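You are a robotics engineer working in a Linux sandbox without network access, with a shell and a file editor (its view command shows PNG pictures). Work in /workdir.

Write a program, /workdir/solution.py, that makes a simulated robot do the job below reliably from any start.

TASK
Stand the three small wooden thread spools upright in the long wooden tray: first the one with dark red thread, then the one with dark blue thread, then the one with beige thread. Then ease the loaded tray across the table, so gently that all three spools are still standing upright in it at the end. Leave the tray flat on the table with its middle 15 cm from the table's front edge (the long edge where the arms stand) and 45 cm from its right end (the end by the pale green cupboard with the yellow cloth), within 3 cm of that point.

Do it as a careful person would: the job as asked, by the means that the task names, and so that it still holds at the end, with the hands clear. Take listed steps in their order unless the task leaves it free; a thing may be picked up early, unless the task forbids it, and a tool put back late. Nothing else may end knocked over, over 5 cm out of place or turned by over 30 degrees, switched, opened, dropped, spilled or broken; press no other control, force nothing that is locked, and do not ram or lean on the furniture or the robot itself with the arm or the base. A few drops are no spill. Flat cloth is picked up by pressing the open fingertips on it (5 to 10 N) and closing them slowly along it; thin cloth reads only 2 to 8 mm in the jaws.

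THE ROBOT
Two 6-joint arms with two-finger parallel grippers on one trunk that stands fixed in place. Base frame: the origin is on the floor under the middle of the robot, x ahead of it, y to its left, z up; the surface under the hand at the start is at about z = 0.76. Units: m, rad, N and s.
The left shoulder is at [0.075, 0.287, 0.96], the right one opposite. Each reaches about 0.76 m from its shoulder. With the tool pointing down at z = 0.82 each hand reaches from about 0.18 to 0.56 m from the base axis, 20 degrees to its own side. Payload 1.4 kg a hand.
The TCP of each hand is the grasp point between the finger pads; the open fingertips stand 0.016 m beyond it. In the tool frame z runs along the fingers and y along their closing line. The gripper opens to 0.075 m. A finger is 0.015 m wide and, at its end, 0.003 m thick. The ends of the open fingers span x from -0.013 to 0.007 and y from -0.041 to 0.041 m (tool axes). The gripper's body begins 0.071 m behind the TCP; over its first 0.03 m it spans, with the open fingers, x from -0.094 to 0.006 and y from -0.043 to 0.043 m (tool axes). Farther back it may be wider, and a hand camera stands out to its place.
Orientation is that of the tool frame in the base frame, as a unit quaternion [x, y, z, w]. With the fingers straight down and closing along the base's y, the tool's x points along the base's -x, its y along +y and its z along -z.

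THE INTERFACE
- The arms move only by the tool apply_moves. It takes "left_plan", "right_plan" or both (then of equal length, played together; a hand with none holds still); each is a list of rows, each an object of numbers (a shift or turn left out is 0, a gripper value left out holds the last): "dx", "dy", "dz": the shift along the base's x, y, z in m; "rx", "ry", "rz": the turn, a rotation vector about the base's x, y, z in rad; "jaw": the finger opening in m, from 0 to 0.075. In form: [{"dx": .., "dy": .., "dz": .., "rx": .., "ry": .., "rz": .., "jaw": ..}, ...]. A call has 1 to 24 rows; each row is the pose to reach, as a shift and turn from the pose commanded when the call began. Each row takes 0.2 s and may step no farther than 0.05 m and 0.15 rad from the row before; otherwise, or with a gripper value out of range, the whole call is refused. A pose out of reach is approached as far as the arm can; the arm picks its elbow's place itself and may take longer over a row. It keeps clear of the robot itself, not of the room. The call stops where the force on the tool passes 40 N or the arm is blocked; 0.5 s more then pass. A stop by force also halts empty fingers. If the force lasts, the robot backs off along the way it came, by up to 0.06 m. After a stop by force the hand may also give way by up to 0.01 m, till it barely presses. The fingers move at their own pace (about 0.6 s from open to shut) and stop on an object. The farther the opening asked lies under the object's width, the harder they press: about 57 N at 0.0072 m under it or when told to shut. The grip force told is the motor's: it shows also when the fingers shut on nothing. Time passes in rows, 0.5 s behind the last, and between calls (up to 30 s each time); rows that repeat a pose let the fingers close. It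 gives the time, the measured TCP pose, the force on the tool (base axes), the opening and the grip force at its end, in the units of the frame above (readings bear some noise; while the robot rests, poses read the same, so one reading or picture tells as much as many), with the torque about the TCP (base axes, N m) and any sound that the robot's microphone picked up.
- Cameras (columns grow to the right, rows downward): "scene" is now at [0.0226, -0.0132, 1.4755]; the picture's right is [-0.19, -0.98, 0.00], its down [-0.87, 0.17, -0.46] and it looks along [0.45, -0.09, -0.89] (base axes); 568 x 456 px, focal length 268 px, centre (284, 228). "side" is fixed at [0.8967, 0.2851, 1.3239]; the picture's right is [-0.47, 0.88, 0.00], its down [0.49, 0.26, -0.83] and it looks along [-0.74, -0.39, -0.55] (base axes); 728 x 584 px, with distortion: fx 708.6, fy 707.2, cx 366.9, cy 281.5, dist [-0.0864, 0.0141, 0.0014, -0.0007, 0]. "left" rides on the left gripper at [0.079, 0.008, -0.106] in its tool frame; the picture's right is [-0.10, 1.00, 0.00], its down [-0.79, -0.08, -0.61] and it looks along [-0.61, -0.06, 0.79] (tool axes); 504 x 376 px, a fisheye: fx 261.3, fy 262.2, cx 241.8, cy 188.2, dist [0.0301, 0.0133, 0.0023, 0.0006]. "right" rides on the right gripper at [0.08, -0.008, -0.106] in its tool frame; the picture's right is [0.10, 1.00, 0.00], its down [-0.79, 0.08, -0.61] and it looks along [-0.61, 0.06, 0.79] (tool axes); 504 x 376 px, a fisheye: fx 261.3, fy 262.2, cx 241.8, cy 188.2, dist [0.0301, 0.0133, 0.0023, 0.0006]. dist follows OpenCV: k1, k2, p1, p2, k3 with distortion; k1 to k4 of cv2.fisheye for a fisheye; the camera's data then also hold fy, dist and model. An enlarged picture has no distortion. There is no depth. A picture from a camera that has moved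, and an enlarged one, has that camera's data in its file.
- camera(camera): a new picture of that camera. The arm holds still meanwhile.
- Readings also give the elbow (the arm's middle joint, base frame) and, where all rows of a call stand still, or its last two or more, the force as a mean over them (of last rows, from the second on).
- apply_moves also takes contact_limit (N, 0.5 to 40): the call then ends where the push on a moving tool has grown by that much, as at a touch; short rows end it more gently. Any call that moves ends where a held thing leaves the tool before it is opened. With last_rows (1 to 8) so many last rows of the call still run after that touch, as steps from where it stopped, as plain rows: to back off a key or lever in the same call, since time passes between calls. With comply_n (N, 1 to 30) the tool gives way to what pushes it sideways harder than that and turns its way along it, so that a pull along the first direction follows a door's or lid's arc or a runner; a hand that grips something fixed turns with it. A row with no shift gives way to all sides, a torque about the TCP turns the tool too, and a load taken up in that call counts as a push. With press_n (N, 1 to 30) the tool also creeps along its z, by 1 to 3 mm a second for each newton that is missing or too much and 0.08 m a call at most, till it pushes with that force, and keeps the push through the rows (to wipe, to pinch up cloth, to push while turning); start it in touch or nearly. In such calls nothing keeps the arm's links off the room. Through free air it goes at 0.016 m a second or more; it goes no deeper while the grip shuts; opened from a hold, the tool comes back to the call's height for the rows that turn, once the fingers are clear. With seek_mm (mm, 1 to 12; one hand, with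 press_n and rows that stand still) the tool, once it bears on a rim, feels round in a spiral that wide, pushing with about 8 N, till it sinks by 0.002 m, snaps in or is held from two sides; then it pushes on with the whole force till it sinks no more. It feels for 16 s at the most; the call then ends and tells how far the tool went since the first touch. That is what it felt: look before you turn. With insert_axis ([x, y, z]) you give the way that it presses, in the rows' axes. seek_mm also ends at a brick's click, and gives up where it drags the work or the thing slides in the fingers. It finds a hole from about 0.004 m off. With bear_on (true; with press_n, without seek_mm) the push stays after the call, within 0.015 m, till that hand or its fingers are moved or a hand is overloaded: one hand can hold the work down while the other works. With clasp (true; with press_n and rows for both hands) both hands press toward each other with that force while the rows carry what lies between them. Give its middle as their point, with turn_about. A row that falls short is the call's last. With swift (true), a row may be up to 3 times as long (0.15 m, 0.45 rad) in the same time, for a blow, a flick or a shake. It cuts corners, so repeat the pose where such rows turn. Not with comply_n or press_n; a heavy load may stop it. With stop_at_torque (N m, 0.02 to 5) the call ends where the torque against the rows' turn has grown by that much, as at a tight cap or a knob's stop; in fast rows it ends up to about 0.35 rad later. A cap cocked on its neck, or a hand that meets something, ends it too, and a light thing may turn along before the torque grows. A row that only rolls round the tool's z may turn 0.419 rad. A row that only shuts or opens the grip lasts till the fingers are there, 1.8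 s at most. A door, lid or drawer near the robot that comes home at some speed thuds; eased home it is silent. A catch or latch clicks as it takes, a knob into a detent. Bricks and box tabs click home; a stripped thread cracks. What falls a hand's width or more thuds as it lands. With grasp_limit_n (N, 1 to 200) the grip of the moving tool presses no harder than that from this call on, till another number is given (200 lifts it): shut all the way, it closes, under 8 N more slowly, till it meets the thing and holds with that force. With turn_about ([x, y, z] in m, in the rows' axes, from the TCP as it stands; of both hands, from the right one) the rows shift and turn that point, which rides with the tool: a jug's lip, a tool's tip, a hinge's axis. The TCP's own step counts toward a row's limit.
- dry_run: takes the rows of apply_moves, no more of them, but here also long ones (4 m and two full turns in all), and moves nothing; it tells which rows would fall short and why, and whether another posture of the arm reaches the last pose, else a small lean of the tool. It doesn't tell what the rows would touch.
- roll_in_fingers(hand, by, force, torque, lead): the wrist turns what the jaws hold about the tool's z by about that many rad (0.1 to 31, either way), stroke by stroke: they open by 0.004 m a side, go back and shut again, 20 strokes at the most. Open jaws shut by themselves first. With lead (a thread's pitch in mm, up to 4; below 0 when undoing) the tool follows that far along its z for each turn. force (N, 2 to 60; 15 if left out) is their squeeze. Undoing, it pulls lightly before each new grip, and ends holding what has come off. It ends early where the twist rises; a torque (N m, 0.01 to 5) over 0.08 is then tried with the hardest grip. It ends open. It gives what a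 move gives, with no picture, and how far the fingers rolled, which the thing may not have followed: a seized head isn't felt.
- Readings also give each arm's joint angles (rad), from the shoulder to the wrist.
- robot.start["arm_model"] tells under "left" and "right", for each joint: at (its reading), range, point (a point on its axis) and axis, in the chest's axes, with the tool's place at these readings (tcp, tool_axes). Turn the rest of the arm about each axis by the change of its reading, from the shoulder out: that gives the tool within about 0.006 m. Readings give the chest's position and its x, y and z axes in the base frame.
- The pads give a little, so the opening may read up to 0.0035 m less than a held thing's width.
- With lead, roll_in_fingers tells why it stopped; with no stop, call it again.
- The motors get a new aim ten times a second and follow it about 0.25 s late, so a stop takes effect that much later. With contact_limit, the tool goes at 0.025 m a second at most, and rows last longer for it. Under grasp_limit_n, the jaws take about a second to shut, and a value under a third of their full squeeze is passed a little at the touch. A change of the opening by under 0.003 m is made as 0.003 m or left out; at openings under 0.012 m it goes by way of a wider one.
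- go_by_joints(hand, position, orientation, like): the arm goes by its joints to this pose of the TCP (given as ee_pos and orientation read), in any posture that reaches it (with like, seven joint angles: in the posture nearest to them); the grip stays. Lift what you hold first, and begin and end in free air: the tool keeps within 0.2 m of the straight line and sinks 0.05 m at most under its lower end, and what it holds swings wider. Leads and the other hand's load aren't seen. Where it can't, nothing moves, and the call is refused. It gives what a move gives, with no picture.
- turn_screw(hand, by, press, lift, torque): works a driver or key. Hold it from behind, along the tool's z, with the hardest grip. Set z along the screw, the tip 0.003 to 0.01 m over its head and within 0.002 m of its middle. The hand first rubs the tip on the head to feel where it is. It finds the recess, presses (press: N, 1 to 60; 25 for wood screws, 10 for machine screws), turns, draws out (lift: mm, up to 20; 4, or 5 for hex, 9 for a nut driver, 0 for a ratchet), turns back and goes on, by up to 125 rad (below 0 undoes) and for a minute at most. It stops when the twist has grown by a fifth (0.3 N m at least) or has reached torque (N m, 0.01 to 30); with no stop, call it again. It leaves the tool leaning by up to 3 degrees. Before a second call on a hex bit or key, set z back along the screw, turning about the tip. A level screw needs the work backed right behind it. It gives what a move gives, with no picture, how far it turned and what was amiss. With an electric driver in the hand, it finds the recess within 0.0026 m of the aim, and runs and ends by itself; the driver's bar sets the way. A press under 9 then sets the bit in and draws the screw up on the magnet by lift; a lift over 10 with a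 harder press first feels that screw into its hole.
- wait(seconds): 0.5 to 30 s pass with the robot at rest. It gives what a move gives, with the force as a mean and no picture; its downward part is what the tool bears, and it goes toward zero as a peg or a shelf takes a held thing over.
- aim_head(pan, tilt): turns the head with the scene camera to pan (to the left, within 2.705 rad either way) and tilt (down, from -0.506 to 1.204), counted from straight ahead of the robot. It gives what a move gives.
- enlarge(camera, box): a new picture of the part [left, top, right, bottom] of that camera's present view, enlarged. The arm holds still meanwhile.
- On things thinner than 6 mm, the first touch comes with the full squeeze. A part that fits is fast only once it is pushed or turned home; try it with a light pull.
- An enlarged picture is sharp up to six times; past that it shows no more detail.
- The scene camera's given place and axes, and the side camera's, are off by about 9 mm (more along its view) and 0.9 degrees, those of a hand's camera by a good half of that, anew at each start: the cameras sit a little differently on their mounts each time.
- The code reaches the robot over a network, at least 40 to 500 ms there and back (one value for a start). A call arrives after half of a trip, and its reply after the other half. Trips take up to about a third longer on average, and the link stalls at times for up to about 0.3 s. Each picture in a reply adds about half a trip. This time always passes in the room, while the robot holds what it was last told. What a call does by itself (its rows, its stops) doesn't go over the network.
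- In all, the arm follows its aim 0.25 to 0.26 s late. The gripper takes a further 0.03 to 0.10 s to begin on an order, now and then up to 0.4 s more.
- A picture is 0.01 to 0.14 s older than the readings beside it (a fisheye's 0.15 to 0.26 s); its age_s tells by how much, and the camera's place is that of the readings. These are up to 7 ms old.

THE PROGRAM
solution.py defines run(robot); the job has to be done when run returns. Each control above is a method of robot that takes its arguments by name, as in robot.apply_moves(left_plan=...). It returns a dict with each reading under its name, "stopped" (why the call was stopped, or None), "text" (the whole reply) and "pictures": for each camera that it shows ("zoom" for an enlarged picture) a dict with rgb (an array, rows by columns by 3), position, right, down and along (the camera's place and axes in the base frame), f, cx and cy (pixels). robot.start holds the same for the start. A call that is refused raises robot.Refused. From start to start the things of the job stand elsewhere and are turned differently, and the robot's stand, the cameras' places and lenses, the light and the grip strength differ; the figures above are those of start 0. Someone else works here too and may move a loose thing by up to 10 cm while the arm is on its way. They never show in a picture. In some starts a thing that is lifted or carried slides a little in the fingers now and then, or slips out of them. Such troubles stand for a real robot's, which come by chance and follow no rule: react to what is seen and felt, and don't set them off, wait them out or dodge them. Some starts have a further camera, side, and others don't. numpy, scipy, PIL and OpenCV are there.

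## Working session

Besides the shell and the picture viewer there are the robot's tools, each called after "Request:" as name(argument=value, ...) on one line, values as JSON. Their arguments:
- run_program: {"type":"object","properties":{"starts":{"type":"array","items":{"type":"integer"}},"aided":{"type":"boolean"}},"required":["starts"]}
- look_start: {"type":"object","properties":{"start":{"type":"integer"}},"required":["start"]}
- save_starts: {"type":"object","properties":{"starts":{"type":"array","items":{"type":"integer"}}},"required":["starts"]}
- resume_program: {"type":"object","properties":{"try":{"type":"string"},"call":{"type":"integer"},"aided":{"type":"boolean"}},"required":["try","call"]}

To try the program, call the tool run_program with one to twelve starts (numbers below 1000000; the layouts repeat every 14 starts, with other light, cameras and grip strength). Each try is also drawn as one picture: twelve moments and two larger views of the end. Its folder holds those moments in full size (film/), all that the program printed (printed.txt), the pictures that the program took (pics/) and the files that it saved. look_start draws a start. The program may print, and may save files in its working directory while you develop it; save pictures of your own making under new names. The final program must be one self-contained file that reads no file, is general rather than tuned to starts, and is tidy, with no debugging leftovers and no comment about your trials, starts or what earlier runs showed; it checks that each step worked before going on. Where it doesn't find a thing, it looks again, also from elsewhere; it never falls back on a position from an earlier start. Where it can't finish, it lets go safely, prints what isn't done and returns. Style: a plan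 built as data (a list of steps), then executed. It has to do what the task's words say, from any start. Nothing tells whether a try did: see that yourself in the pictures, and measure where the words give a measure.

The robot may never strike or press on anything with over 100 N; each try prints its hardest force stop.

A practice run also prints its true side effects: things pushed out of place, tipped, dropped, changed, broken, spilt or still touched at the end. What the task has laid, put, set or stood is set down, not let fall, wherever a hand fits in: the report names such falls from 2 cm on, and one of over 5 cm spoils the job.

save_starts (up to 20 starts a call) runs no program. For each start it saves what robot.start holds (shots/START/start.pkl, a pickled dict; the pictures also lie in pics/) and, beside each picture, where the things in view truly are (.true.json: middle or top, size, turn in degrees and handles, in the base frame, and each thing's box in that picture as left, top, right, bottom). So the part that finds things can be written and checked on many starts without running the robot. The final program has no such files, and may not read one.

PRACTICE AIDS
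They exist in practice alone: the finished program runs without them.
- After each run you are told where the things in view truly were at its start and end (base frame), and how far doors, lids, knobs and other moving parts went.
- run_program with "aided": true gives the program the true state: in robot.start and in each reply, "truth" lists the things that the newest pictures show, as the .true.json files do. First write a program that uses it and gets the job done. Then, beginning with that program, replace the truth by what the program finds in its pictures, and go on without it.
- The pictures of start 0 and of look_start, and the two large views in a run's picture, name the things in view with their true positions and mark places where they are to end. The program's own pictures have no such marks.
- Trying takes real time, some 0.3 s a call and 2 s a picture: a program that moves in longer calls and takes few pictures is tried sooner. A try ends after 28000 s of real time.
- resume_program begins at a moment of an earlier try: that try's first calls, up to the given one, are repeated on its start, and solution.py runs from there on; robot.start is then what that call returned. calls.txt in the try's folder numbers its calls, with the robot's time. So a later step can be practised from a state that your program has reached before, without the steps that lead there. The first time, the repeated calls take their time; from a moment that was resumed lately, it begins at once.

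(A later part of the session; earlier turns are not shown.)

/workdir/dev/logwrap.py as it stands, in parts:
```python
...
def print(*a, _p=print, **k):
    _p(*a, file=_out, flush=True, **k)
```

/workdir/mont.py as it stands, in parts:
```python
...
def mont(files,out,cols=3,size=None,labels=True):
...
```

Request:
run_program(starts=[1,2,3,4,5,6,7,8,9,11,12,13], aided=true)

```text
start 1: the program ran to its end; ended at 114 s after 120 calls; force stops 0; side effects: none; picture: runs/006_start1/film.png
truly, at the start (base frame, m): wooden thread spool middle [0.409, 0.246, 0.78], turned 172.0 degrees; work tray top [0.547, 0.036, 0.764], turned -90.0 degrees; wooden thread spool middle [0.415, 0.131, 0.78], turned 51.0 degrees; wooden thread spool middle [0.388, -0.044, 0.78], turned 125.0 degrees; wooden work tray middle [0.547, 0.036, 0.767], turned -90.0 degrees; craft table front strip top [0.45, 0.25, 0.76], turned -90.0 degrees; ochre-inked charm middle [0.661, 0.247, 0.764], turned -52.0 degrees; navy backing disc middle [0.662, 0.109, 0.761], turned -90.0 degrees; flat glue brush middle [0.658, -0.085, 0.764], turned 73.0 degrees; ink-stained scrap paper middle [0.703, 0.165, 0.76], its own corners [[0.63, 0.248, 0.76], [0.629, 0.082, 0.763], [0.775, 0.082, 0.76], [0.776, 0.247, 0.763]], 100% lying open
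truly, at the end (base frame, m): wooden thread spool middle [0.48, -0.03, 0.784], turned 159.0 degrees; work tray top [0.471, -0.105, 0.764], turned -93.0 degrees; wooden thread spool middle [0.478, -0.099, 0.784], turned 42.0 degrees; wooden thread spool middle [0.474, -0.177, 0.784], turned 104.0 degrees; wooden work tray middle [0.471, -0.105, 0.767], turned -93.0 degrees; craft table front strip top [0.45, 0.25, 0.76], turned -90.0 degrees
truly, parts that move: punch drawer slides from 0 (shut) to 135 (open) mm: 0 at the start, 0 to 0 on the way, 0 at the end; heat tool switch slides from 0 (shut) to 10 (open) mm: 0 at the start, 0 to 0 on the way, 0 at the end

start 2: the program ran to its end; ended at 133 s after 120 calls; force stops 0; side effects: none; picture: runs/006_start2/film.png
truly, at the start (base frame, m): wooden thread spool middle [0.323, 0.188, 0.78], turned 76.0 degrees; work tray top [0.436, 0.096, 0.764], turned -90.0 degrees; wooden thread spool middle [0.319, 0.072, 0.78], turned -39.0 degrees; wooden thread spool middle [0.401, -0.132, 0.78], turned -91.0 degrees; wooden work tray middle [0.436, 0.096, 0.767], turned -90.0 degrees; craft table front strip top [0.4, 0.3, 0.76], turned -90.0 degrees; ochre-inked charm middle [0.611, 0.297, 0.764], turned -52.0 degrees; navy backing disc middle [0.612, 0.16, 0.761], turned -90.0 degrees; ink-stained scrap paper middle [0.653, 0.215, 0.76], its own corners [[0.58, 0.298, 0.76], [0.579, 0.132, 0.763], [0.725, 0.132, 0.76], [0.726, 0.298, 0.763]], 100% lying open; flat glue brush middle [0.608, -0.035, 0.764], turned 73.0 degrees
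truly, at the end (base frame, m): wooden thread spool middle [0.419, 0.016, 0.784], turned 84.0 degrees; work tray top [0.417, -0.049, 0.764], turned -90.0 degrees; wooden thread spool middle [0.417, -0.054, 0.784], turned -23.0 degrees; wooden thread spool middle [0.415, -0.111, 0.784], turned -70.0 degrees; wooden work tray middle [0.417, -0.049, 0.767], turned -90.0 degrees; craft table front strip top [0.4, 0.3, 0.76], turned -90.0 degrees
truly, parts that move: heat tool switch slides from 0 (shut) to 10 (open) mm: 0 at the start, 0 to 0 on the way, 0 at the end

start 3: the program ran to its end; ended at 143 s after 120 calls; force stops 0; side effects: none; picture: runs/006_start3/film.png
truly, at the start (base frame, m): wooden thread spool middle [0.387, 0.186, 0.78], turned -170.0 degrees; work tray top [0.549, 0.027, 0.764], turned -90.0 degrees; wooden thread spool middle [0.395, 0.071, 0.78], turned -143.0 degrees; wooden thread spool middle [0.336, -0.149, 0.78], turned 81.0 degrees; wooden work tray middle [0.549, 0.027, 0.767], turned -90.0 degrees; craft table front strip top [0.45, 0.25, 0.76], turned -90.0 degrees; flat glue brush middle [0.658, -0.085, 0.764], turned 73.0 degrees; navy backing disc middle [0.662, 0.11, 0.761], turned -90.0 degrees; ochre-inked charm middle [0.661, 0.247, 0.764], turned -52.0 degrees; ink-stained scrap paper middle [0.703, 0.165, 0.76], its own corners [[0.63, 0.248, 0.76], [0.629, 0.082, 0.763], [0.775, 0.082, 0.76], [0.776, 0.248, 0.763]], 100% lying open; felt-faced presser middle [0.73, -0.135, 0.792], turned -90.0 degrees
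truly, at the end (base frame, m): wooden thread spool middle [0.486, -0.031, 0.784], turned 180.0 degrees; work tray top [0.475, -0.102, 0.764], turned -96.0 degrees; wooden thread spool middle [0.478, -0.1, 0.784], turned -142.0 degrees; wooden thread spool middle [0.471, -0.172, 0.784], turned 73.0 degrees; wooden work tray middle [0.475, -0.102, 0.767], turned -96.0 degrees; craft table front strip top [0.45, 0.25, 0.76], turned -90.0 degrees
truly, parts that move: heat tool switch slides from 0 (shut) to 10 (open) mm: 0 at the start, 0 to 0 on the way, 0 at the end

start 4: the program ran to its end; ended at 112 s after 120 calls; force stops 0; side effects: none; picture: runs/006_start4/film.png
truly, at the start (base frame, m): wooden thread spool middle [0.401, 0.203, 0.78], turned 73.0 degrees; work tray top [0.528, 0.058, 0.764], turned -90.0 degrees; wooden thread spool middle [0.419, 0.087, 0.78], turned -61.0 degrees; wooden thread spool middle [0.374, -0.055, 0.78], turned 33.0 degrees; wooden work tray middle [0.528, 0.058, 0.767], turned -90.0 degrees; craft table front strip top [0.45, 0.3, 0.76], turned -90.0 degrees; ochre-inked charm middle [0.661, 0.297, 0.764], turned -52.0 degrees; navy backing disc middle [0.662, 0.159, 0.761], turned -90.0 degrees; flat glue brush middle [0.658, -0.035, 0.764], turned 73.0 degrees; ink-stained scrap paper middle [0.703, 0.215, 0.76], its own corners [[0.63, 0.298, 0.76], [0.63, 0.132, 0.763], [0.775, 0.132, 0.76], [0.776, 0.297, 0.763]], 100% lying open; heat tool switch middle [0.68, -0.305, 0.814], slid to 0.0 (shut 0.0, open 0.01); craft heat tool middle [0.68, -0.281, 0.786], turned -90.0 degrees; felt-faced presser middle [0.73, -0.085, 0.792], turned -90.0 degrees
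truly, at the end (base frame, m): wooden thread spool middle [0.469, 0.009, 0.784], turned 64.0 degrees; work tray top [0.458, -0.062, 0.764], turned -91.0 degrees; wooden thread spool middle [0.467, -0.06, 0.784], turned -62.0 degrees; wooden thread spool middle [0.464, -0.137, 0.784], turned 19.0 degrees; wooden work tray middle [0.458, -0.062, 0.767], turned -91.0 degrees; craft table front strip top [0.45, 0.3, 0.76], turned -90.0 degrees
truly, parts that move: heat tool switch slides from 0 (shut) to 10 (open) mm: 0 at the start, 0 to 0 on the way, 0 at the end

start 5: the program ran to its end; ended at 146 s after 120 calls; force stops 0; side effects: none; picture: runs/006_start5/film.png
truly, at the start (base frame, m): wooden thread spool middle [0.302, 0.109, 0.78], turned 1.0 degrees; work tray top [0.483, 0.059, 0.764], turned -90.0 degrees; wooden thread spool middle [0.352, -0.021, 0.78], turned 16.0 degrees; wooden thread spool middle [0.381, -0.152, 0.78], turned 156.0 degrees; wooden work tray middle [0.483, 0.059, 0.767], turned -90.0 degrees; craft table front strip top [0.4, 0.25, 0.76], turned -90.0 degrees; navy backing disc middle [0.612, 0.109, 0.761], turned -90.0 degrees; ochre-inked charm middle [0.611, 0.247, 0.764], turned -52.0 degrees; ink-stained scrap paper middle [0.653, 0.165, 0.76], its own corners [[0.58, 0.248, 0.76], [0.579, 0.082, 0.763], [0.725, 0.082, 0.76], [0.726, 0.248, 0.763]], 100% lying open; flat glue brush middle [0.608, -0.085, 0.764], turned 73.0 degrees; heat tool switch middle [0.63, -0.355, 0.814], slid to 0.0 (shut 0.0, open 0.01); craft heat tool middle [0.63, -0.331, 0.786], turned -90.0 degrees; felt-faced presser middle [0.68, -0.135, 0.792], turned -90.0 degrees
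truly, at the end (base frame, m): wooden thread spool middle [0.431, -0.026, 0.784], turned 15.0 degrees; work tray top [0.416, -0.103, 0.764], turned -90.0 degrees; wooden thread spool middle [0.424, -0.099, 0.784], turned 40.0 degrees; wooden thread spool middle [0.424, -0.177, 0.784], turned 170.0 degrees; wooden work tray middle [0.416, -0.103, 0.767], turned -90.0 degrees; craft table front strip top [0.4, 0.25, 0.76], turned -90.0 degrees
truly, parts that move: heat tool switch slides from 0 (shut) to 10 (open) mm: 0 at the start, 0 to 0 on the way, 0 at the end

start 6: the program ran to its end; ended at 114 s after 120 calls; force stops 0; side effects: none; picture: runs/006_start6/film.png
truly, at the start (base frame, m): wooden thread spool middle [0.318, 0.084, 0.78], turned -112.0 degrees; work tray top [0.426, -0.013, 0.764], turned -90.0 degrees; wooden thread spool middle [0.332, -0.023, 0.78], turned -31.0 degrees; wooden thread spool middle [0.309, -0.151, 0.78], turned 34.0 degrees; wooden work tray middle [0.426, -0.013, 0.767], turned -90.0 degrees; craft table front strip top [0.4, 0.25, 0.76], turned -90.0 degrees; flat glue brush middle [0.608, -0.085, 0.764], turned 73.0 degrees; felt-faced presser middle [0.68, -0.135, 0.792], turned -90.0 degrees; craft heat tool middle [0.63, -0.331, 0.786], turned -90.0 degrees; navy backing disc middle [0.612, 0.109, 0.761], turned -90.0 degrees; lid middle [0.725, -0.055, 0.83], turned -90.0 degrees; rose pendant middle [0.719, -0.22, 0.761], turned -82.0 degrees; decoupage glue jar middle [0.725, -0.055, 0.796], turned -90.0 degrees; ochre-inked charm middle [0.611, 0.247, 0.764], turned -52.0 degrees; bluebell pendant middle [0.732, -0.275, 0.761], turned -82.0 degrees; ink-stained scrap paper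 middle [0.653, 0.165, 0.76], its own corners [[0.58, 0.248, 0.76], [0.579, 0.082, 0.763], [0.725, 0.082, 0.76], [0.726, 0.248, 0.763]], 100% lying open
truly, at the end (base frame, m): wooden thread spool middle [0.426, -0.035, 0.784], turned -108.0 degrees; work tray top [0.42, -0.099, 0.764], turned -91.0 degrees; wooden thread spool middle [0.425, -0.103, 0.784], turned -24.0 degrees; wooden thread spool middle [0.419, -0.161, 0.784], turned 34.0 degrees; wooden work tray middle [0.42, -0.099, 0.767], turned -91.0 degrees; craft table front strip top [0.4, 0.25, 0.76], turned -90.0 degrees
truly, parts that move: heat tool switch slides from 0 (shut) to 10 (open) mm: 0 at the start, 0 to 0 on the way, 0 at the end

start 7: the program ran to its end; ended at 157 s after 120 calls; force stops 0; side effects: none; picture: runs/006_start7/film.png
truly, at the start (base frame, m): wooden thread spool middle [0.317, 0.289, 0.78], turned 35.0 degrees; work tray top [0.495, 0.135, 0.764], turned -90.0 degrees; wooden thread spool middle [0.328, 0.16, 0.78], turned 24.0 degrees; wooden thread spool middle [0.299, 0.016, 0.78], turned 128.0 degrees; wooden work tray middle [0.495, 0.135, 0.767], turned -90.0 degrees; craft table front strip top [0.4, 0.3, 0.76], turned -90.0 degrees; flat glue brush middle [0.608, -0.035, 0.764], turned 73.0 degrees; ochre-inked charm middle [0.611, 0.297, 0.764], turned -52.0 degrees; navy backing disc middle [0.612, 0.159, 0.761], turned -90.0 degrees; ink-stained scrap paper middle [0.653, 0.215, 0.76], its own corners [[0.58, 0.298, 0.76], [0.58, 0.132, 0.763], [0.725, 0.132, 0.76], [0.726, 0.298, 0.763]], 100% lying open; felt-faced presser middle [0.68, -0.085, 0.792], turned -90.0 degrees
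truly, at the end (base frame, m): wooden thread spool middle [0.42, -0.058, 0.784], turned 12.0 degrees; work tray top [0.416, -0.062, 0.764], turned -93.0 degrees; wooden thread spool middle [0.42, -0.128, 0.784], turned 18.0 degrees; wooden thread spool middle [0.299, 0.016, 0.78], turned 128.0 degrees; wooden work tray middle [0.416, -0.062, 0.767], turned -93.0 degrees; craft table front strip top [0.4, 0.3, 0.76], turned -90.0 degrees
truly, parts that move: punch drawer slides from 0 (shut) to 135 (open) mm: 0 at the start, 0 to 0 on the way, 0 at the end; heat tool switch slides from 0 (shut) to 10 (open) mm: 0 at the start, 0 to 0 on the way, 0 at the end

start 8: the program ran to its end; ended at 124 s after 120 calls; force stops 0; side effects: none; picture: runs/006_start8/film.png
truly, at the start (base frame, m): wooden thread spool middle [0.297, 0.216, 0.78], turned -106.0 degrees; work tray top [0.474, 0.08, 0.764], turned -90.0 degrees; wooden thread spool middle [0.372, 0.107, 0.78], turned 70.0 degrees; wooden thread spool middle [0.337, 0.044, 0.78], turned -137.0 degrees; wooden work tray middle [0.474, 0.08, 0.767], turned -90.0 degrees; craft table front strip top [0.4, 0.25, 0.76], turned -90.0 degrees; ochre-inked charm middle [0.611, 0.247, 0.764], turned -52.0 degrees; navy backing disc middle [0.612, 0.109, 0.761], turned -90.0 degrees; ink-stained scrap paper middle [0.653, 0.165, 0.76], its own corners [[0.58, 0.248, 0.76], [0.579, 0.082, 0.763], [0.725, 0.082, 0.76], [0.726, 0.248, 0.763]], 100% lying open; finished flower charm middle [0.693, 0.321, 0.764], turned -62.0 degrees; flat glue brush middle [0.608, -0.085, 0.764], turned 73.0 degrees
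truly, at the end (base frame, m): wooden thread spool middle [0.435, -0.037, 0.784], turned -111.0 degrees; work tray top [0.424, -0.108, 0.764], turned -95.0 degrees; wooden thread spool middle [0.428, -0.108, 0.784], turned 50.0 degrees; wooden thread spool middle [0.424, -0.176, 0.784], turned -142.0 degrees; wooden work tray middle [0.424, -0.108, 0.767], turned -95.0 degrees; craft table front strip top [0.4, 0.25, 0.76], turned -90.0 degrees
truly, parts that move: heat tool switch slides from 0 (shut) to 10 (open) mm: 0 at the start, 0 to 0 on the way, 0 at the end

start 9: the program ran to its end; ended at 127 s after 120 calls; force stops 0; side effects: none; picture: runs/006_start9/film.png
truly, at the start (base frame, m): wooden thread spool middle [0.322, 0.127, 0.78], turned 20.0 degrees; work tray top [0.508, -0.05, 0.764], turned -90.0 degrees; wooden thread spool middle [0.34, 0.002, 0.78], turned 10.0 degrees; wooden thread spool middle [0.312, -0.182, 0.78], turned 158.0 degrees; wooden work tray middle [0.508, -0.05, 0.767], turned -90.0 degrees; craft table front strip top [0.4, 0.2, 0.76], turned -90.0 degrees; flat glue brush middle [0.608, -0.135, 0.764], turned 73.0 degrees; felt-faced presser middle [0.68, -0.185, 0.792], turned -90.0 degrees; craft heat tool middle [0.63, -0.381, 0.786], turned -90.0 degrees; navy backing disc middle [0.612, 0.059, 0.761], turned -90.0 degrees; lid middle [0.725, -0.105, 0.83], turned -90.0 degrees; ochre-inked charm middle [0.611, 0.197, 0.764], turned -52.0 degrees; rose pendant middle [0.719, -0.27, 0.761], turned -82.0 degrees; decoupage glue jar middle [0.725, -0.105, 0.796], turned -90.0 degrees
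truly, at the end (base frame, m): wooden thread spool middle [0.431, -0.072, 0.784], turned 11.0 degrees; work tray top [0.412, -0.15, 0.764], turned -87.0 degrees; wooden thread spool middle [0.421, -0.142, 0.784], turned -14.0 degrees; wooden thread spool middle [0.42, -0.216, 0.784], turned 163.0 degrees; wooden work tray middle [0.412, -0.15, 0.767], turned -87.0 degrees; craft table front strip top [0.4, 0.2, 0.76], turned -90.0 degrees
truly, parts that move: heat tool switch slides from 0 (shut) to 10 (open) mm: 0 at the start, 0 to 0 on the way, 0 at the end

start 11: the program ran to its end; ended at 138 s after 120 calls; force stops 0; side effects: none; picture: runs/006_start11/film.png
truly, at the start (base frame, m): wooden thread spool middle [0.443, 0.229, 0.78], turned -118.0 degrees; work tray top [0.542, 0.081, 0.764], turned -90.0 degrees; wooden thread spool middle [0.401, 0.038, 0.78], turned 106.0 degrees; wooden thread spool middle [0.384, -0.032, 0.78], turned -95.0 degrees; wooden work tray middle [0.542, 0.081, 0.767], turned -90.0 degrees; craft table front strip top [0.5, 0.25, 0.76], turned -90.0 degrees; flat glue brush middle [0.708, -0.085, 0.764], turned 73.0 degrees
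truly, at the end (base frame, m): wooden thread spool middle [0.519, -0.034, 0.784], turned -126.0 degrees; work tray top [0.509, -0.11, 0.764], turned -92.0 degrees; wooden thread spool middle [0.518, -0.101, 0.784], turned 158.0 degrees; wooden thread spool middle [0.416, -0.074, 0.78], turned -95.0 degrees; wooden work tray middle [0.509, -0.11, 0.767], turned -92.0 degrees; craft table front strip top [0.5, 0.25, 0.76], turned -90.0 degrees
truly, parts that move: heat tool switch slides from 0 (shut) to 10 (open) mm: 0 at the start, 0 to 0 on the way, 0 at the end

start 12: the program ran to its end; ended at 113 s after 120 calls; force stops 0; side effects: none; picture: runs/006_start12/film.png
truly, at the start (base frame, m): wooden thread spool middle [0.326, 0.16, 0.78], turned -157.0 degrees; work tray top [0.504, 0.062, 0.764], turned -90.0 degrees; wooden thread spool middle [0.362, -0.028, 0.78], turned 89.0 degrees; wooden thread spool middle [0.404, -0.156, 0.78], turned 62.0 degrees; wooden work tray middle [0.504, 0.062, 0.767], turned -90.0 degrees; craft table front strip top [0.4, 0.25, 0.76], turned -90.0 degrees; flat glue brush middle [0.608, -0.085, 0.764], turned 73.0 degrees; felt-faced presser middle [0.68, -0.135, 0.792], turned -90.0 degrees; heat tool switch middle [0.63, -0.355, 0.814], slid to 0.0 (shut 0.0, open 0.01); craft heat tool middle [0.63, -0.331, 0.786], turned -90.0 degrees; punch lever middle [0.673, 0.585, 0.87], turned to -18.0 degrees (shut -18.0, open 8.0); punch drawer middle [0.632, 0.585, 0.77], slid to 0.0 (shut 0.0, open 0.135); navy backing disc middle [0.612, 0.109, 0.761], turned -90.0 degrees; lid middle [0.725, -0.055, 0.83], turned -90.0 degrees
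truly, at the end (base frame, m): wooden thread spool middle [0.438, -0.027, 0.784], turned -157.0 degrees; work tray top [0.419, -0.103, 0.764], turned -90.0 degrees; wooden thread spool middle [0.427, -0.105, 0.784], turned 106.0 degrees; wooden thread spool middle [0.341, -0.202, 0.78], turned 64.0 degrees; wooden work tray middle [0.419, -0.103, 0.767], turned -90.0 degrees; craft table front strip top [0.4, 0.25, 0.76], turned -90.0 degrees
truly, parts that move: heat tool switch slides from 0 (shut) to 10 (open) mm: 0 at the start, 0 to 0 on the way, 0 at the end; punch lever turns from -18 (shut) to 8 (open) degrees: -18 at the start, -18 to -18 on the way, -18 at the end; punch drawer slides from 0 (shut) to 135 (open) mm: 0 at the start, 0 to 0 on the way, 0 at the end

start 13: the program ran to its end; ended at 114 s after 120 calls; force stops 0; side effects: none; picture: runs/006_start13/film.png
truly, at the start (base frame, m): wooden thread spool middle [0.415, 0.251, 0.78], turned -98.0 degrees; work tray top [0.506, 0.146, 0.764], turned -90.0 degrees; wooden thread spool middle [0.407, 0.107, 0.78], turned 84.0 degrees; wooden thread spool middle [0.406, 0.051, 0.78], turned 29.0 degrees; wooden work tray middle [0.506, 0.146, 0.767], turned -90.0 degrees; craft table front strip top [0.45, 0.3, 0.76], turned -90.0 degrees; ochre-inked charm middle [0.661, 0.297, 0.764], turned -52.0 degrees; navy backing disc middle [0.662, 0.159, 0.761], turned -90.0 degrees; ink-stained scrap paper middle [0.703, 0.215, 0.76], its own corners [[0.63, 0.298, 0.76], [0.63, 0.132, 0.763], [0.775, 0.132, 0.76], [0.776, 0.297, 0.763]], 100% lying open; finished flower charm middle [0.743, 0.371, 0.764], turned -62.0 degrees; flat glue brush middle [0.658, -0.035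, 0.764], turned 73.0 degrees
truly, at the end (base frame, m): wooden thread spool middle [0.471, 0.024, 0.784], turned -101.0 degrees; work tray top [0.466, -0.05, 0.764], turned -89.0 degrees; wooden thread spool middle [0.471, -0.049, 0.784], turned 135.0 degrees; wooden thread spool middle [0.473, -0.116, 0.784], turned 43.0 degrees; wooden work tray middle [0.466, -0.05, 0.767], turned -89.0 degrees; craft table front strip top [0.45, 0.3, 0.76], turned -90.0 degrees
truly, parts that move: heat tool switch slides from 0 (shut) to 10 (open) mm: 0 at the start, 0 to 0 on the way, 0 at the end
```

```bash
cd /workdir/runs; for s in 7 11 12; do echo "== $s"; grep -E 'plan|grip|STOP' 006_start$s/out.txt | cut -c1-110; done; grep -l STOP 006*/out.txt
cat > ../dev/logs.py <<'E'
import pickle,cv2,numpy as np,glob
def load(run):
    L=pickle.load(open(f'/workdir/runs/{run}/log.pkl','rb'))
    for n,kw,r in L:
        for p in (r.get('pictures') or {}).values(): p['rgb']=cv2.imdecode(p['rgb'],1)
    return L
def spools(T): return [np.array(t['centre']) for t in T if 'spool' in t['name']]
def tray(T):
    t=[t for t in T if t['name']=='wooden work tray']
    return t[0] if t else None
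E
cd ../dev; python3 - <<'E'
from logs import *
for s in (7,11,12):
    L=load(f'006_start{s}'); last=None; print('==',s)
    for i,(n,kw,r) in enumerate(L):
        if 'right_ee_pos' in r: st=r
        sp=sorted(tuple(map(float,c)) for c in spools(r.get('truth',[])))
        if len(sp)==3 and sp!=last and 55<i<100: print(i,n,st['time'],st['right_ee_pos'],st['right_grip_width'],sp); last=sp
E
```

```text
== 7
plan 0.0 left (22, 0, 0.025)
   grip 0.0 0.0 [0.3139, 0.2885, 0.7838] [-0.8, 0.2, 0.1]
   grip 0.0546 0.2 [0.498, 0.2022, 0.7834] [-0.7, -0.1, 0.5]
plan 0.0 left (22, 0, 0.025)
   grip 0.0298 16.0 [0.4075, 0.258, 0.7849] [-1.4, -0.3, 1.5]
   grip 0.0547 0.0 [0.4977, 0.1342, 0.7899] [-0.4, 0.3, -0.2]
plan 0.0 left (22, 0, 0.025)
   grip 0.0298 16.4 [0.3271, 0.1612, 0.7841] [-0.5, -0.9, 1.2]
   grip 0.0547 0.0 [0.4974, 0.0657, 0.7845] [-2.3, 1.5, 0.9]
   grip 0.0046 19.2 [0.4823, 0.0063, 0.7867] [0.2, 1.5, 2.9]
   grip 0.0298 0.1 [0.4153, -0.1922, 0.784] [3.2, 1.0, 5.5]
== 11
plan 0.0 left (22, 0, 0.025)
   grip 0.0296 16.2 [0.4418, 0.2293, 0.784] [-3.1, 0.2, 0.9]
   grip 0.0546 0.0 [0.543, 0.1475, 0.7853] [-0.5, 0.4, 1.5]
plan 1.1868463692150988 left (22, -40, 0.025)
   grip 0.0302 16.7 [0.3988, 0.0389, 0.781] [2.9, -3.0, -0.3]
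   grip 0.0552 0.1 [0.5436, 0.0824, 0.7843] [-4.7, 1.4, 0.8]
plan 0.950439013287744 left (30, 0, 0.025)
   grip 0.0 0.0 [0.3825, -0.0324, 0.7835] [0.5, -0.7, 0.8]
   grip 0.0554 0.2 [0.5443, 0.011, 0.7853] [-5.8, 3.4, 1.1]
   grip 0.0049 19.3 [0.5352, -0.0408, 0.7894] [0.7, 0.3, 1.8]
   grip 0.0299 0.1 [0.5165, -0.2445, 0.7871] [4.7, 1.3, 4.7]
== 12
plan 0.0 left (22, 0, 0.025)
   grip 0.0297 16.6 [0.3244, 0.1608, 0.7843] [-1.8, 1.3, 1.7]
   grip 0.0546 0.1 [0.5073, 0.1266, 0.7887] [-0.5, 0.1, -0.3]
plan 0.0 left (22, 0, 0.025)
   grip 0.0294 17.7 [0.362, -0.0265, 0.7818] [-1.8, 3.0, 1.9]
   grip 0.0554 0.1 [0.5064, 0.0611, 0.7871] [-1.9, -0.2, 1.6]
plan 0.21518718480223653 right (22, 0, 0.025)
   grip 0.0 0.1 [0.4016, -0.1566, 0.7837] [-0.9, 0.2, 0.7]
   grip 0.0549 0.1 [0.509, -0.0025, 0.7864] [3.6, 1.8, 3.0]
   grip 0.0048 18.3 [0.4848, -0.0528, 0.7848] [-2.7, -0.9, 1.5]
   grip 0.0297 0.1 [0.413, -0.2426, 0.7843] [2.9, 0.8, 4.1]
== 7
56 apply_moves 71.0 [0.1686, -0.5207, 0.9803] 0.075 [(0.299, 0.016, 0.78), (0.328, 0.16, 0.78), (0.499, 0.138, 0.784)]
77 apply_moves 98.5 [0.1686, -0.5209, 0.9805] 0.075 [(0.299, 0.016, 0.78), (0.33, 0.163, 0.78), (0.499, 0.138, 0.784)]
80 apply_moves 101.2 [0.1686, -0.5209, 0.9806] 0.075 [(0.299, 0.016, 0.78), (0.328, 0.164, 0.807), (0.499, 0.138, 0.784)]
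82 apply_moves 104.6 [0.1686, -0.521, 0.9806] 0.075 [(0.299, 0.016, 0.78), (0.499, 0.138, 0.784), (0.501, 0.073, 0.819)]
86 apply_moves 108.9 [0.1687, -0.521, 0.9806] 0.075 [(0.299, 0.016, 0.78), (0.499, 0.138, 0.784), (0.502, 0.07, 0.784)]
== 11
56 apply_moves 61.2 [0.1685, -0.5196, 0.9795] 0.075 [(0.384, -0.032, 0.78), (0.547, 0.15, 0.784), (0.55, 0.084, 0.786)]
59 apply_moves 63.0 [0.1685, -0.5197, 0.9795] 0.075 [(0.384, -0.032, 0.78), (0.547, 0.15, 0.784), (0.55, 0.084, 0.784)]
70 apply_moves 78.1 [0.1685, -0.5198, 0.9796] 0.075 [(0.416, -0.074, 0.78), (0.547, 0.15, 0.784), (0.55, 0.084, 0.784)]
89 apply_moves 98.0 [0.1686, -0.52, 0.9796] 0.075 [(0.416, -0.074, 0.78), (0.55, 0.156, 0.784), (0.554, 0.089, 0.784)]
== 12
56 apply_moves 50.1 [0.1706, -0.5179, 0.9801] 0.075 [(0.404, -0.156, 0.78), (0.51, 0.061, 0.787), (0.51, 0.128, 0.784)]
59 apply_moves 51.3 [0.1706, -0.5179, 0.9801] 0.075 [(0.404, -0.156, 0.78), (0.509, 0.058, 0.784), (0.51, 0.128, 0.784)]
70 apply_moves 63.2 [0.4104, -0.1533, 0.8403] 0.075 [(0.358, -0.19, 0.78), (0.509, 0.058, 0.784), (0.51, 0.128, 0.784)]
71 camera 63.2 [0.4104, -0.1533, 0.8403] 0.075 [(0.357, -0.191, 0.78), (0.509, 0.058, 0.784), (0.51, 0.128, 0.784)]
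72 enlarge 63.2 [0.4104, -0.1533, 0.8403] 0.075 [(0.347, -0.198, 0.78), (0.509, 0.058, 0.784), (0.51, 0.128, 0.784)]
73 apply_moves 65.0 [0.4032, -0.1549, 0.7862] 0.075 [(0.341, -0.202, 0.78), (0.509, 0.058, 0.784), (0.51, 0.128, 0.784)]
89 apply_moves 79.3 [0.509, -0.0025, 0.7864] 0.0549 [(0.341, -0.202, 0.78), (0.503, 0.072, 0.784), (0.504, 0.141, 0.784)]
```

```bash
cd /workdir/dev; cat > view.py <<'E'
import numpy as np, cv2
class View:
    def __init__(s,p):
        s.rgb=p['rgb']; s.origin=np.array(p['position'],float); s.axes=np.array([p['right'],p['down'],p['along']],float)
        s.f=np.array([p['f'],p.get('fy',p['f'])]); s.c=np.array([p['cx'],p['cy']]); s.dist=p.get('dist'); s.model=p.get('model')
    def project(s,P):
        c=(np.asarray(P)-s.origin)@s.axes.T
        if s.model=='fisheye':
            r=np.hypot(c[...,0],c[...,1])+1e-12; t=np.arctan2(r,c[...,2])
            xy=c[...,:2]*(t*np.polyval([*s.dist[::-1],1],t*t)/r)[...,None]
        else: xy=c[...,:2]/c[...,2:]
        return xy*s.f+s.c
    def sample(s,P,img=None):
        uv=s.project(P).astype('f4')
        return cv2.remap(s.rgb if img is None else img,uv[...,0],uv[...,1],cv2.INTER_LINEAR)
RUNS=['005_start0']+[f'006_start{i}' for i in range(1,10)]+['005_start10']+[f'006_start{i}' for i in range(11,14)]
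E
python3 - <<'E'
from logs import *; from view import *
import sys; sys.path.append('..'); from mont import mont
ims=[];ims2=[]
for run in RUNS:
    L=load(run); p=L[4][2]['pictures']['zoom']; v=View(p)
    X,Y=np.meshgrid(np.arange(0.72,0.22,-0.0015),np.arange(0.36,-0.28,-0.0015),indexing='ij')
    im=v.sample(np.dstack([X,Y,X*0+0.8]))
    l=np.log(cv2.GaussianBlur(im.astype('f4'),(0,0),1)+4)
    a=l[...,0]-l[...,1]; b=l[...,1]-l[...,2]; br=l.mean(2)
    m=(X>0.4)&(X<0.6)&(im.sum(2)>0); m&=br>np.median(br[m])
    a0,b0,l0=np.median(a[m]),np.median(b[m]),np.median(br[m]); a-=a0;b-=b0; br-=l0
    print(run,p['f'],round(a0,2),round(b0,2),round(l0,2))
    ims.append(im); ims2.append(np.clip(np.dstack([a*500,(b-0.8*a)*800,-br*150]),0,255).astype('u1'))
mont([x for k in (0,3,4,6,9,10) for x in (ims[k],ims2[k])],'/tmp/a.png',4)
E
```

```text
005_start0 649.3 0.02 0.09 5.15
006_start1 646.6 0.1 0.17 5.14
006_start2 647.0 0.07 0.11 5.07
006_start3 644.4 0.06 0.08 5.07
006_start4 648.6 0.13 0.19 5.08
006_start5 646.4 0.06 0.06 5.17
006_start6 646.2 0.03 0.06 5.25
006_start7 647.1 0.1 0.12 5.31
006_start8 647.2 0.09 0.13 5.06
006_start9 646.8 0.03 0.08 5.09
005_start10 647.0 0.09 0.14 5.15
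006_start11 646.4 0.08 0.14 5.24
006_start12 647.7 0.07 0.16 5.24
006_start13 646.2 0.01 0.06 5.25
```

View /tmp/a.png

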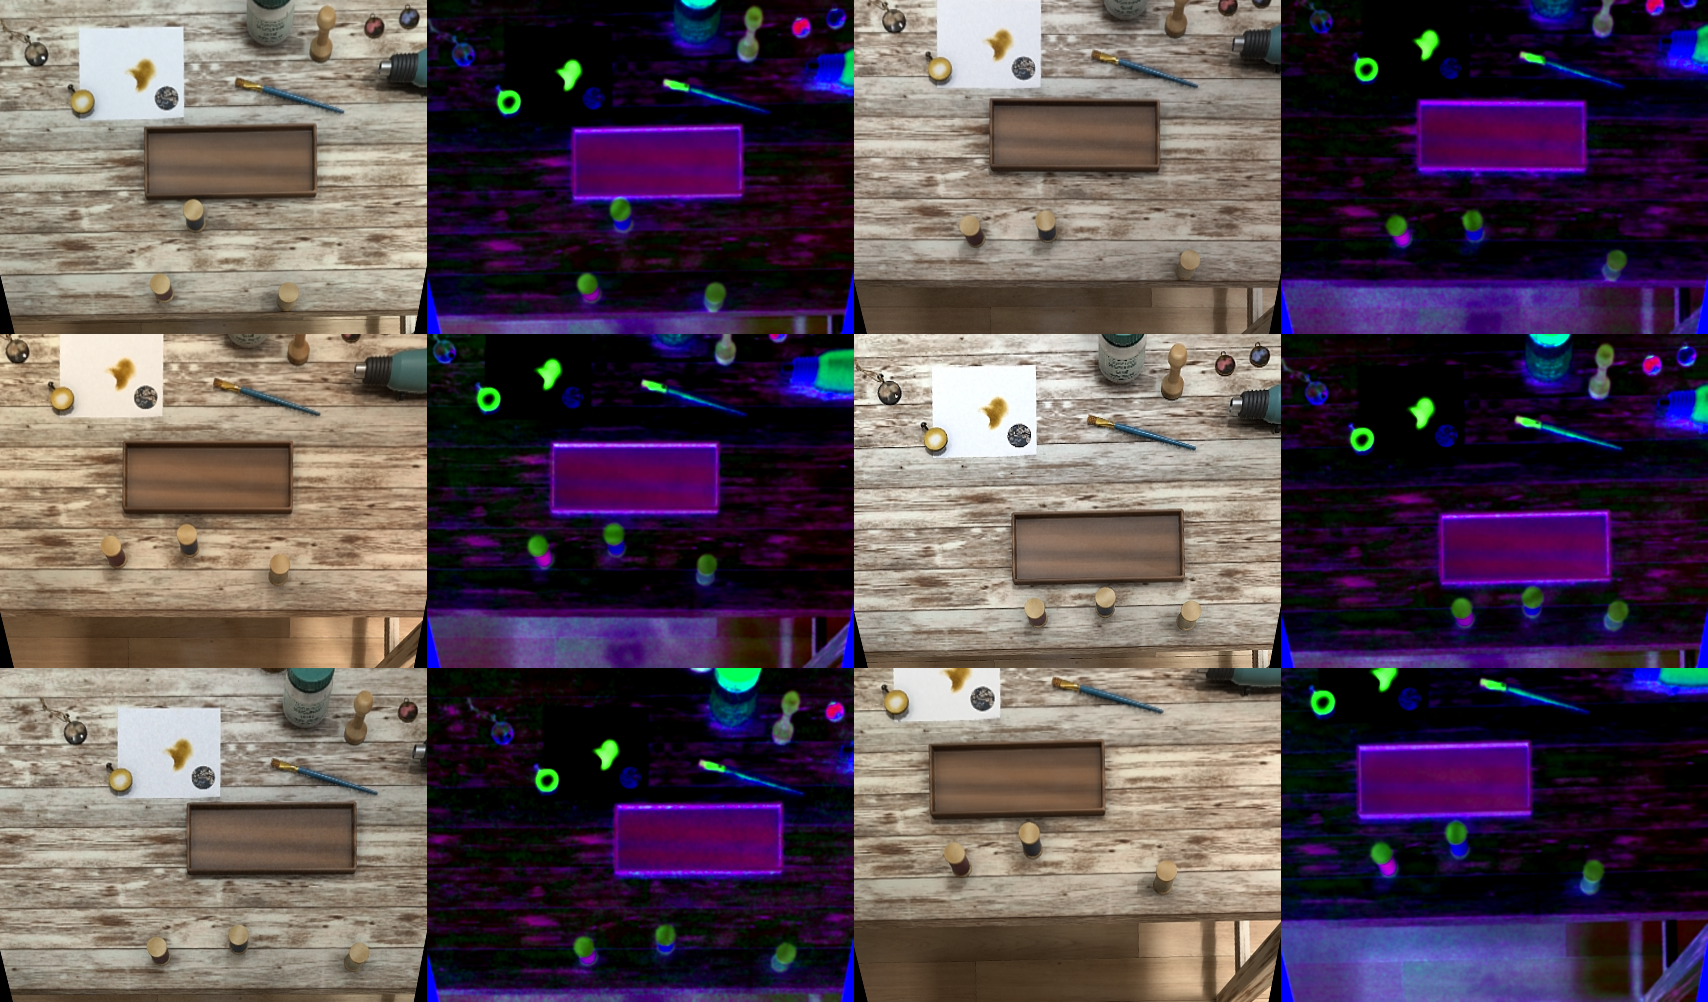

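```bash
cd /workdir/dev; python3 - <<'E'
from logs import *; from view import *
import sys; sys.path.append('..'); from mont import mont
ims=[]
for k in (0,4,10,13):
    L=load(RUNS[k]); ims.append(L[5][2]['pictures']['zoom']['rgb'])
L=load(RUNS[4])
pics=[p['rgb'] for n,kw,r in L for p in (r.get('pictures') or {}).values()]
ims+=[pics[i] for i in (-1,-13,-11,-9)]
mont(ims,'/tmp/a.png',4,0.85)
E
```

```text
(no output)
```

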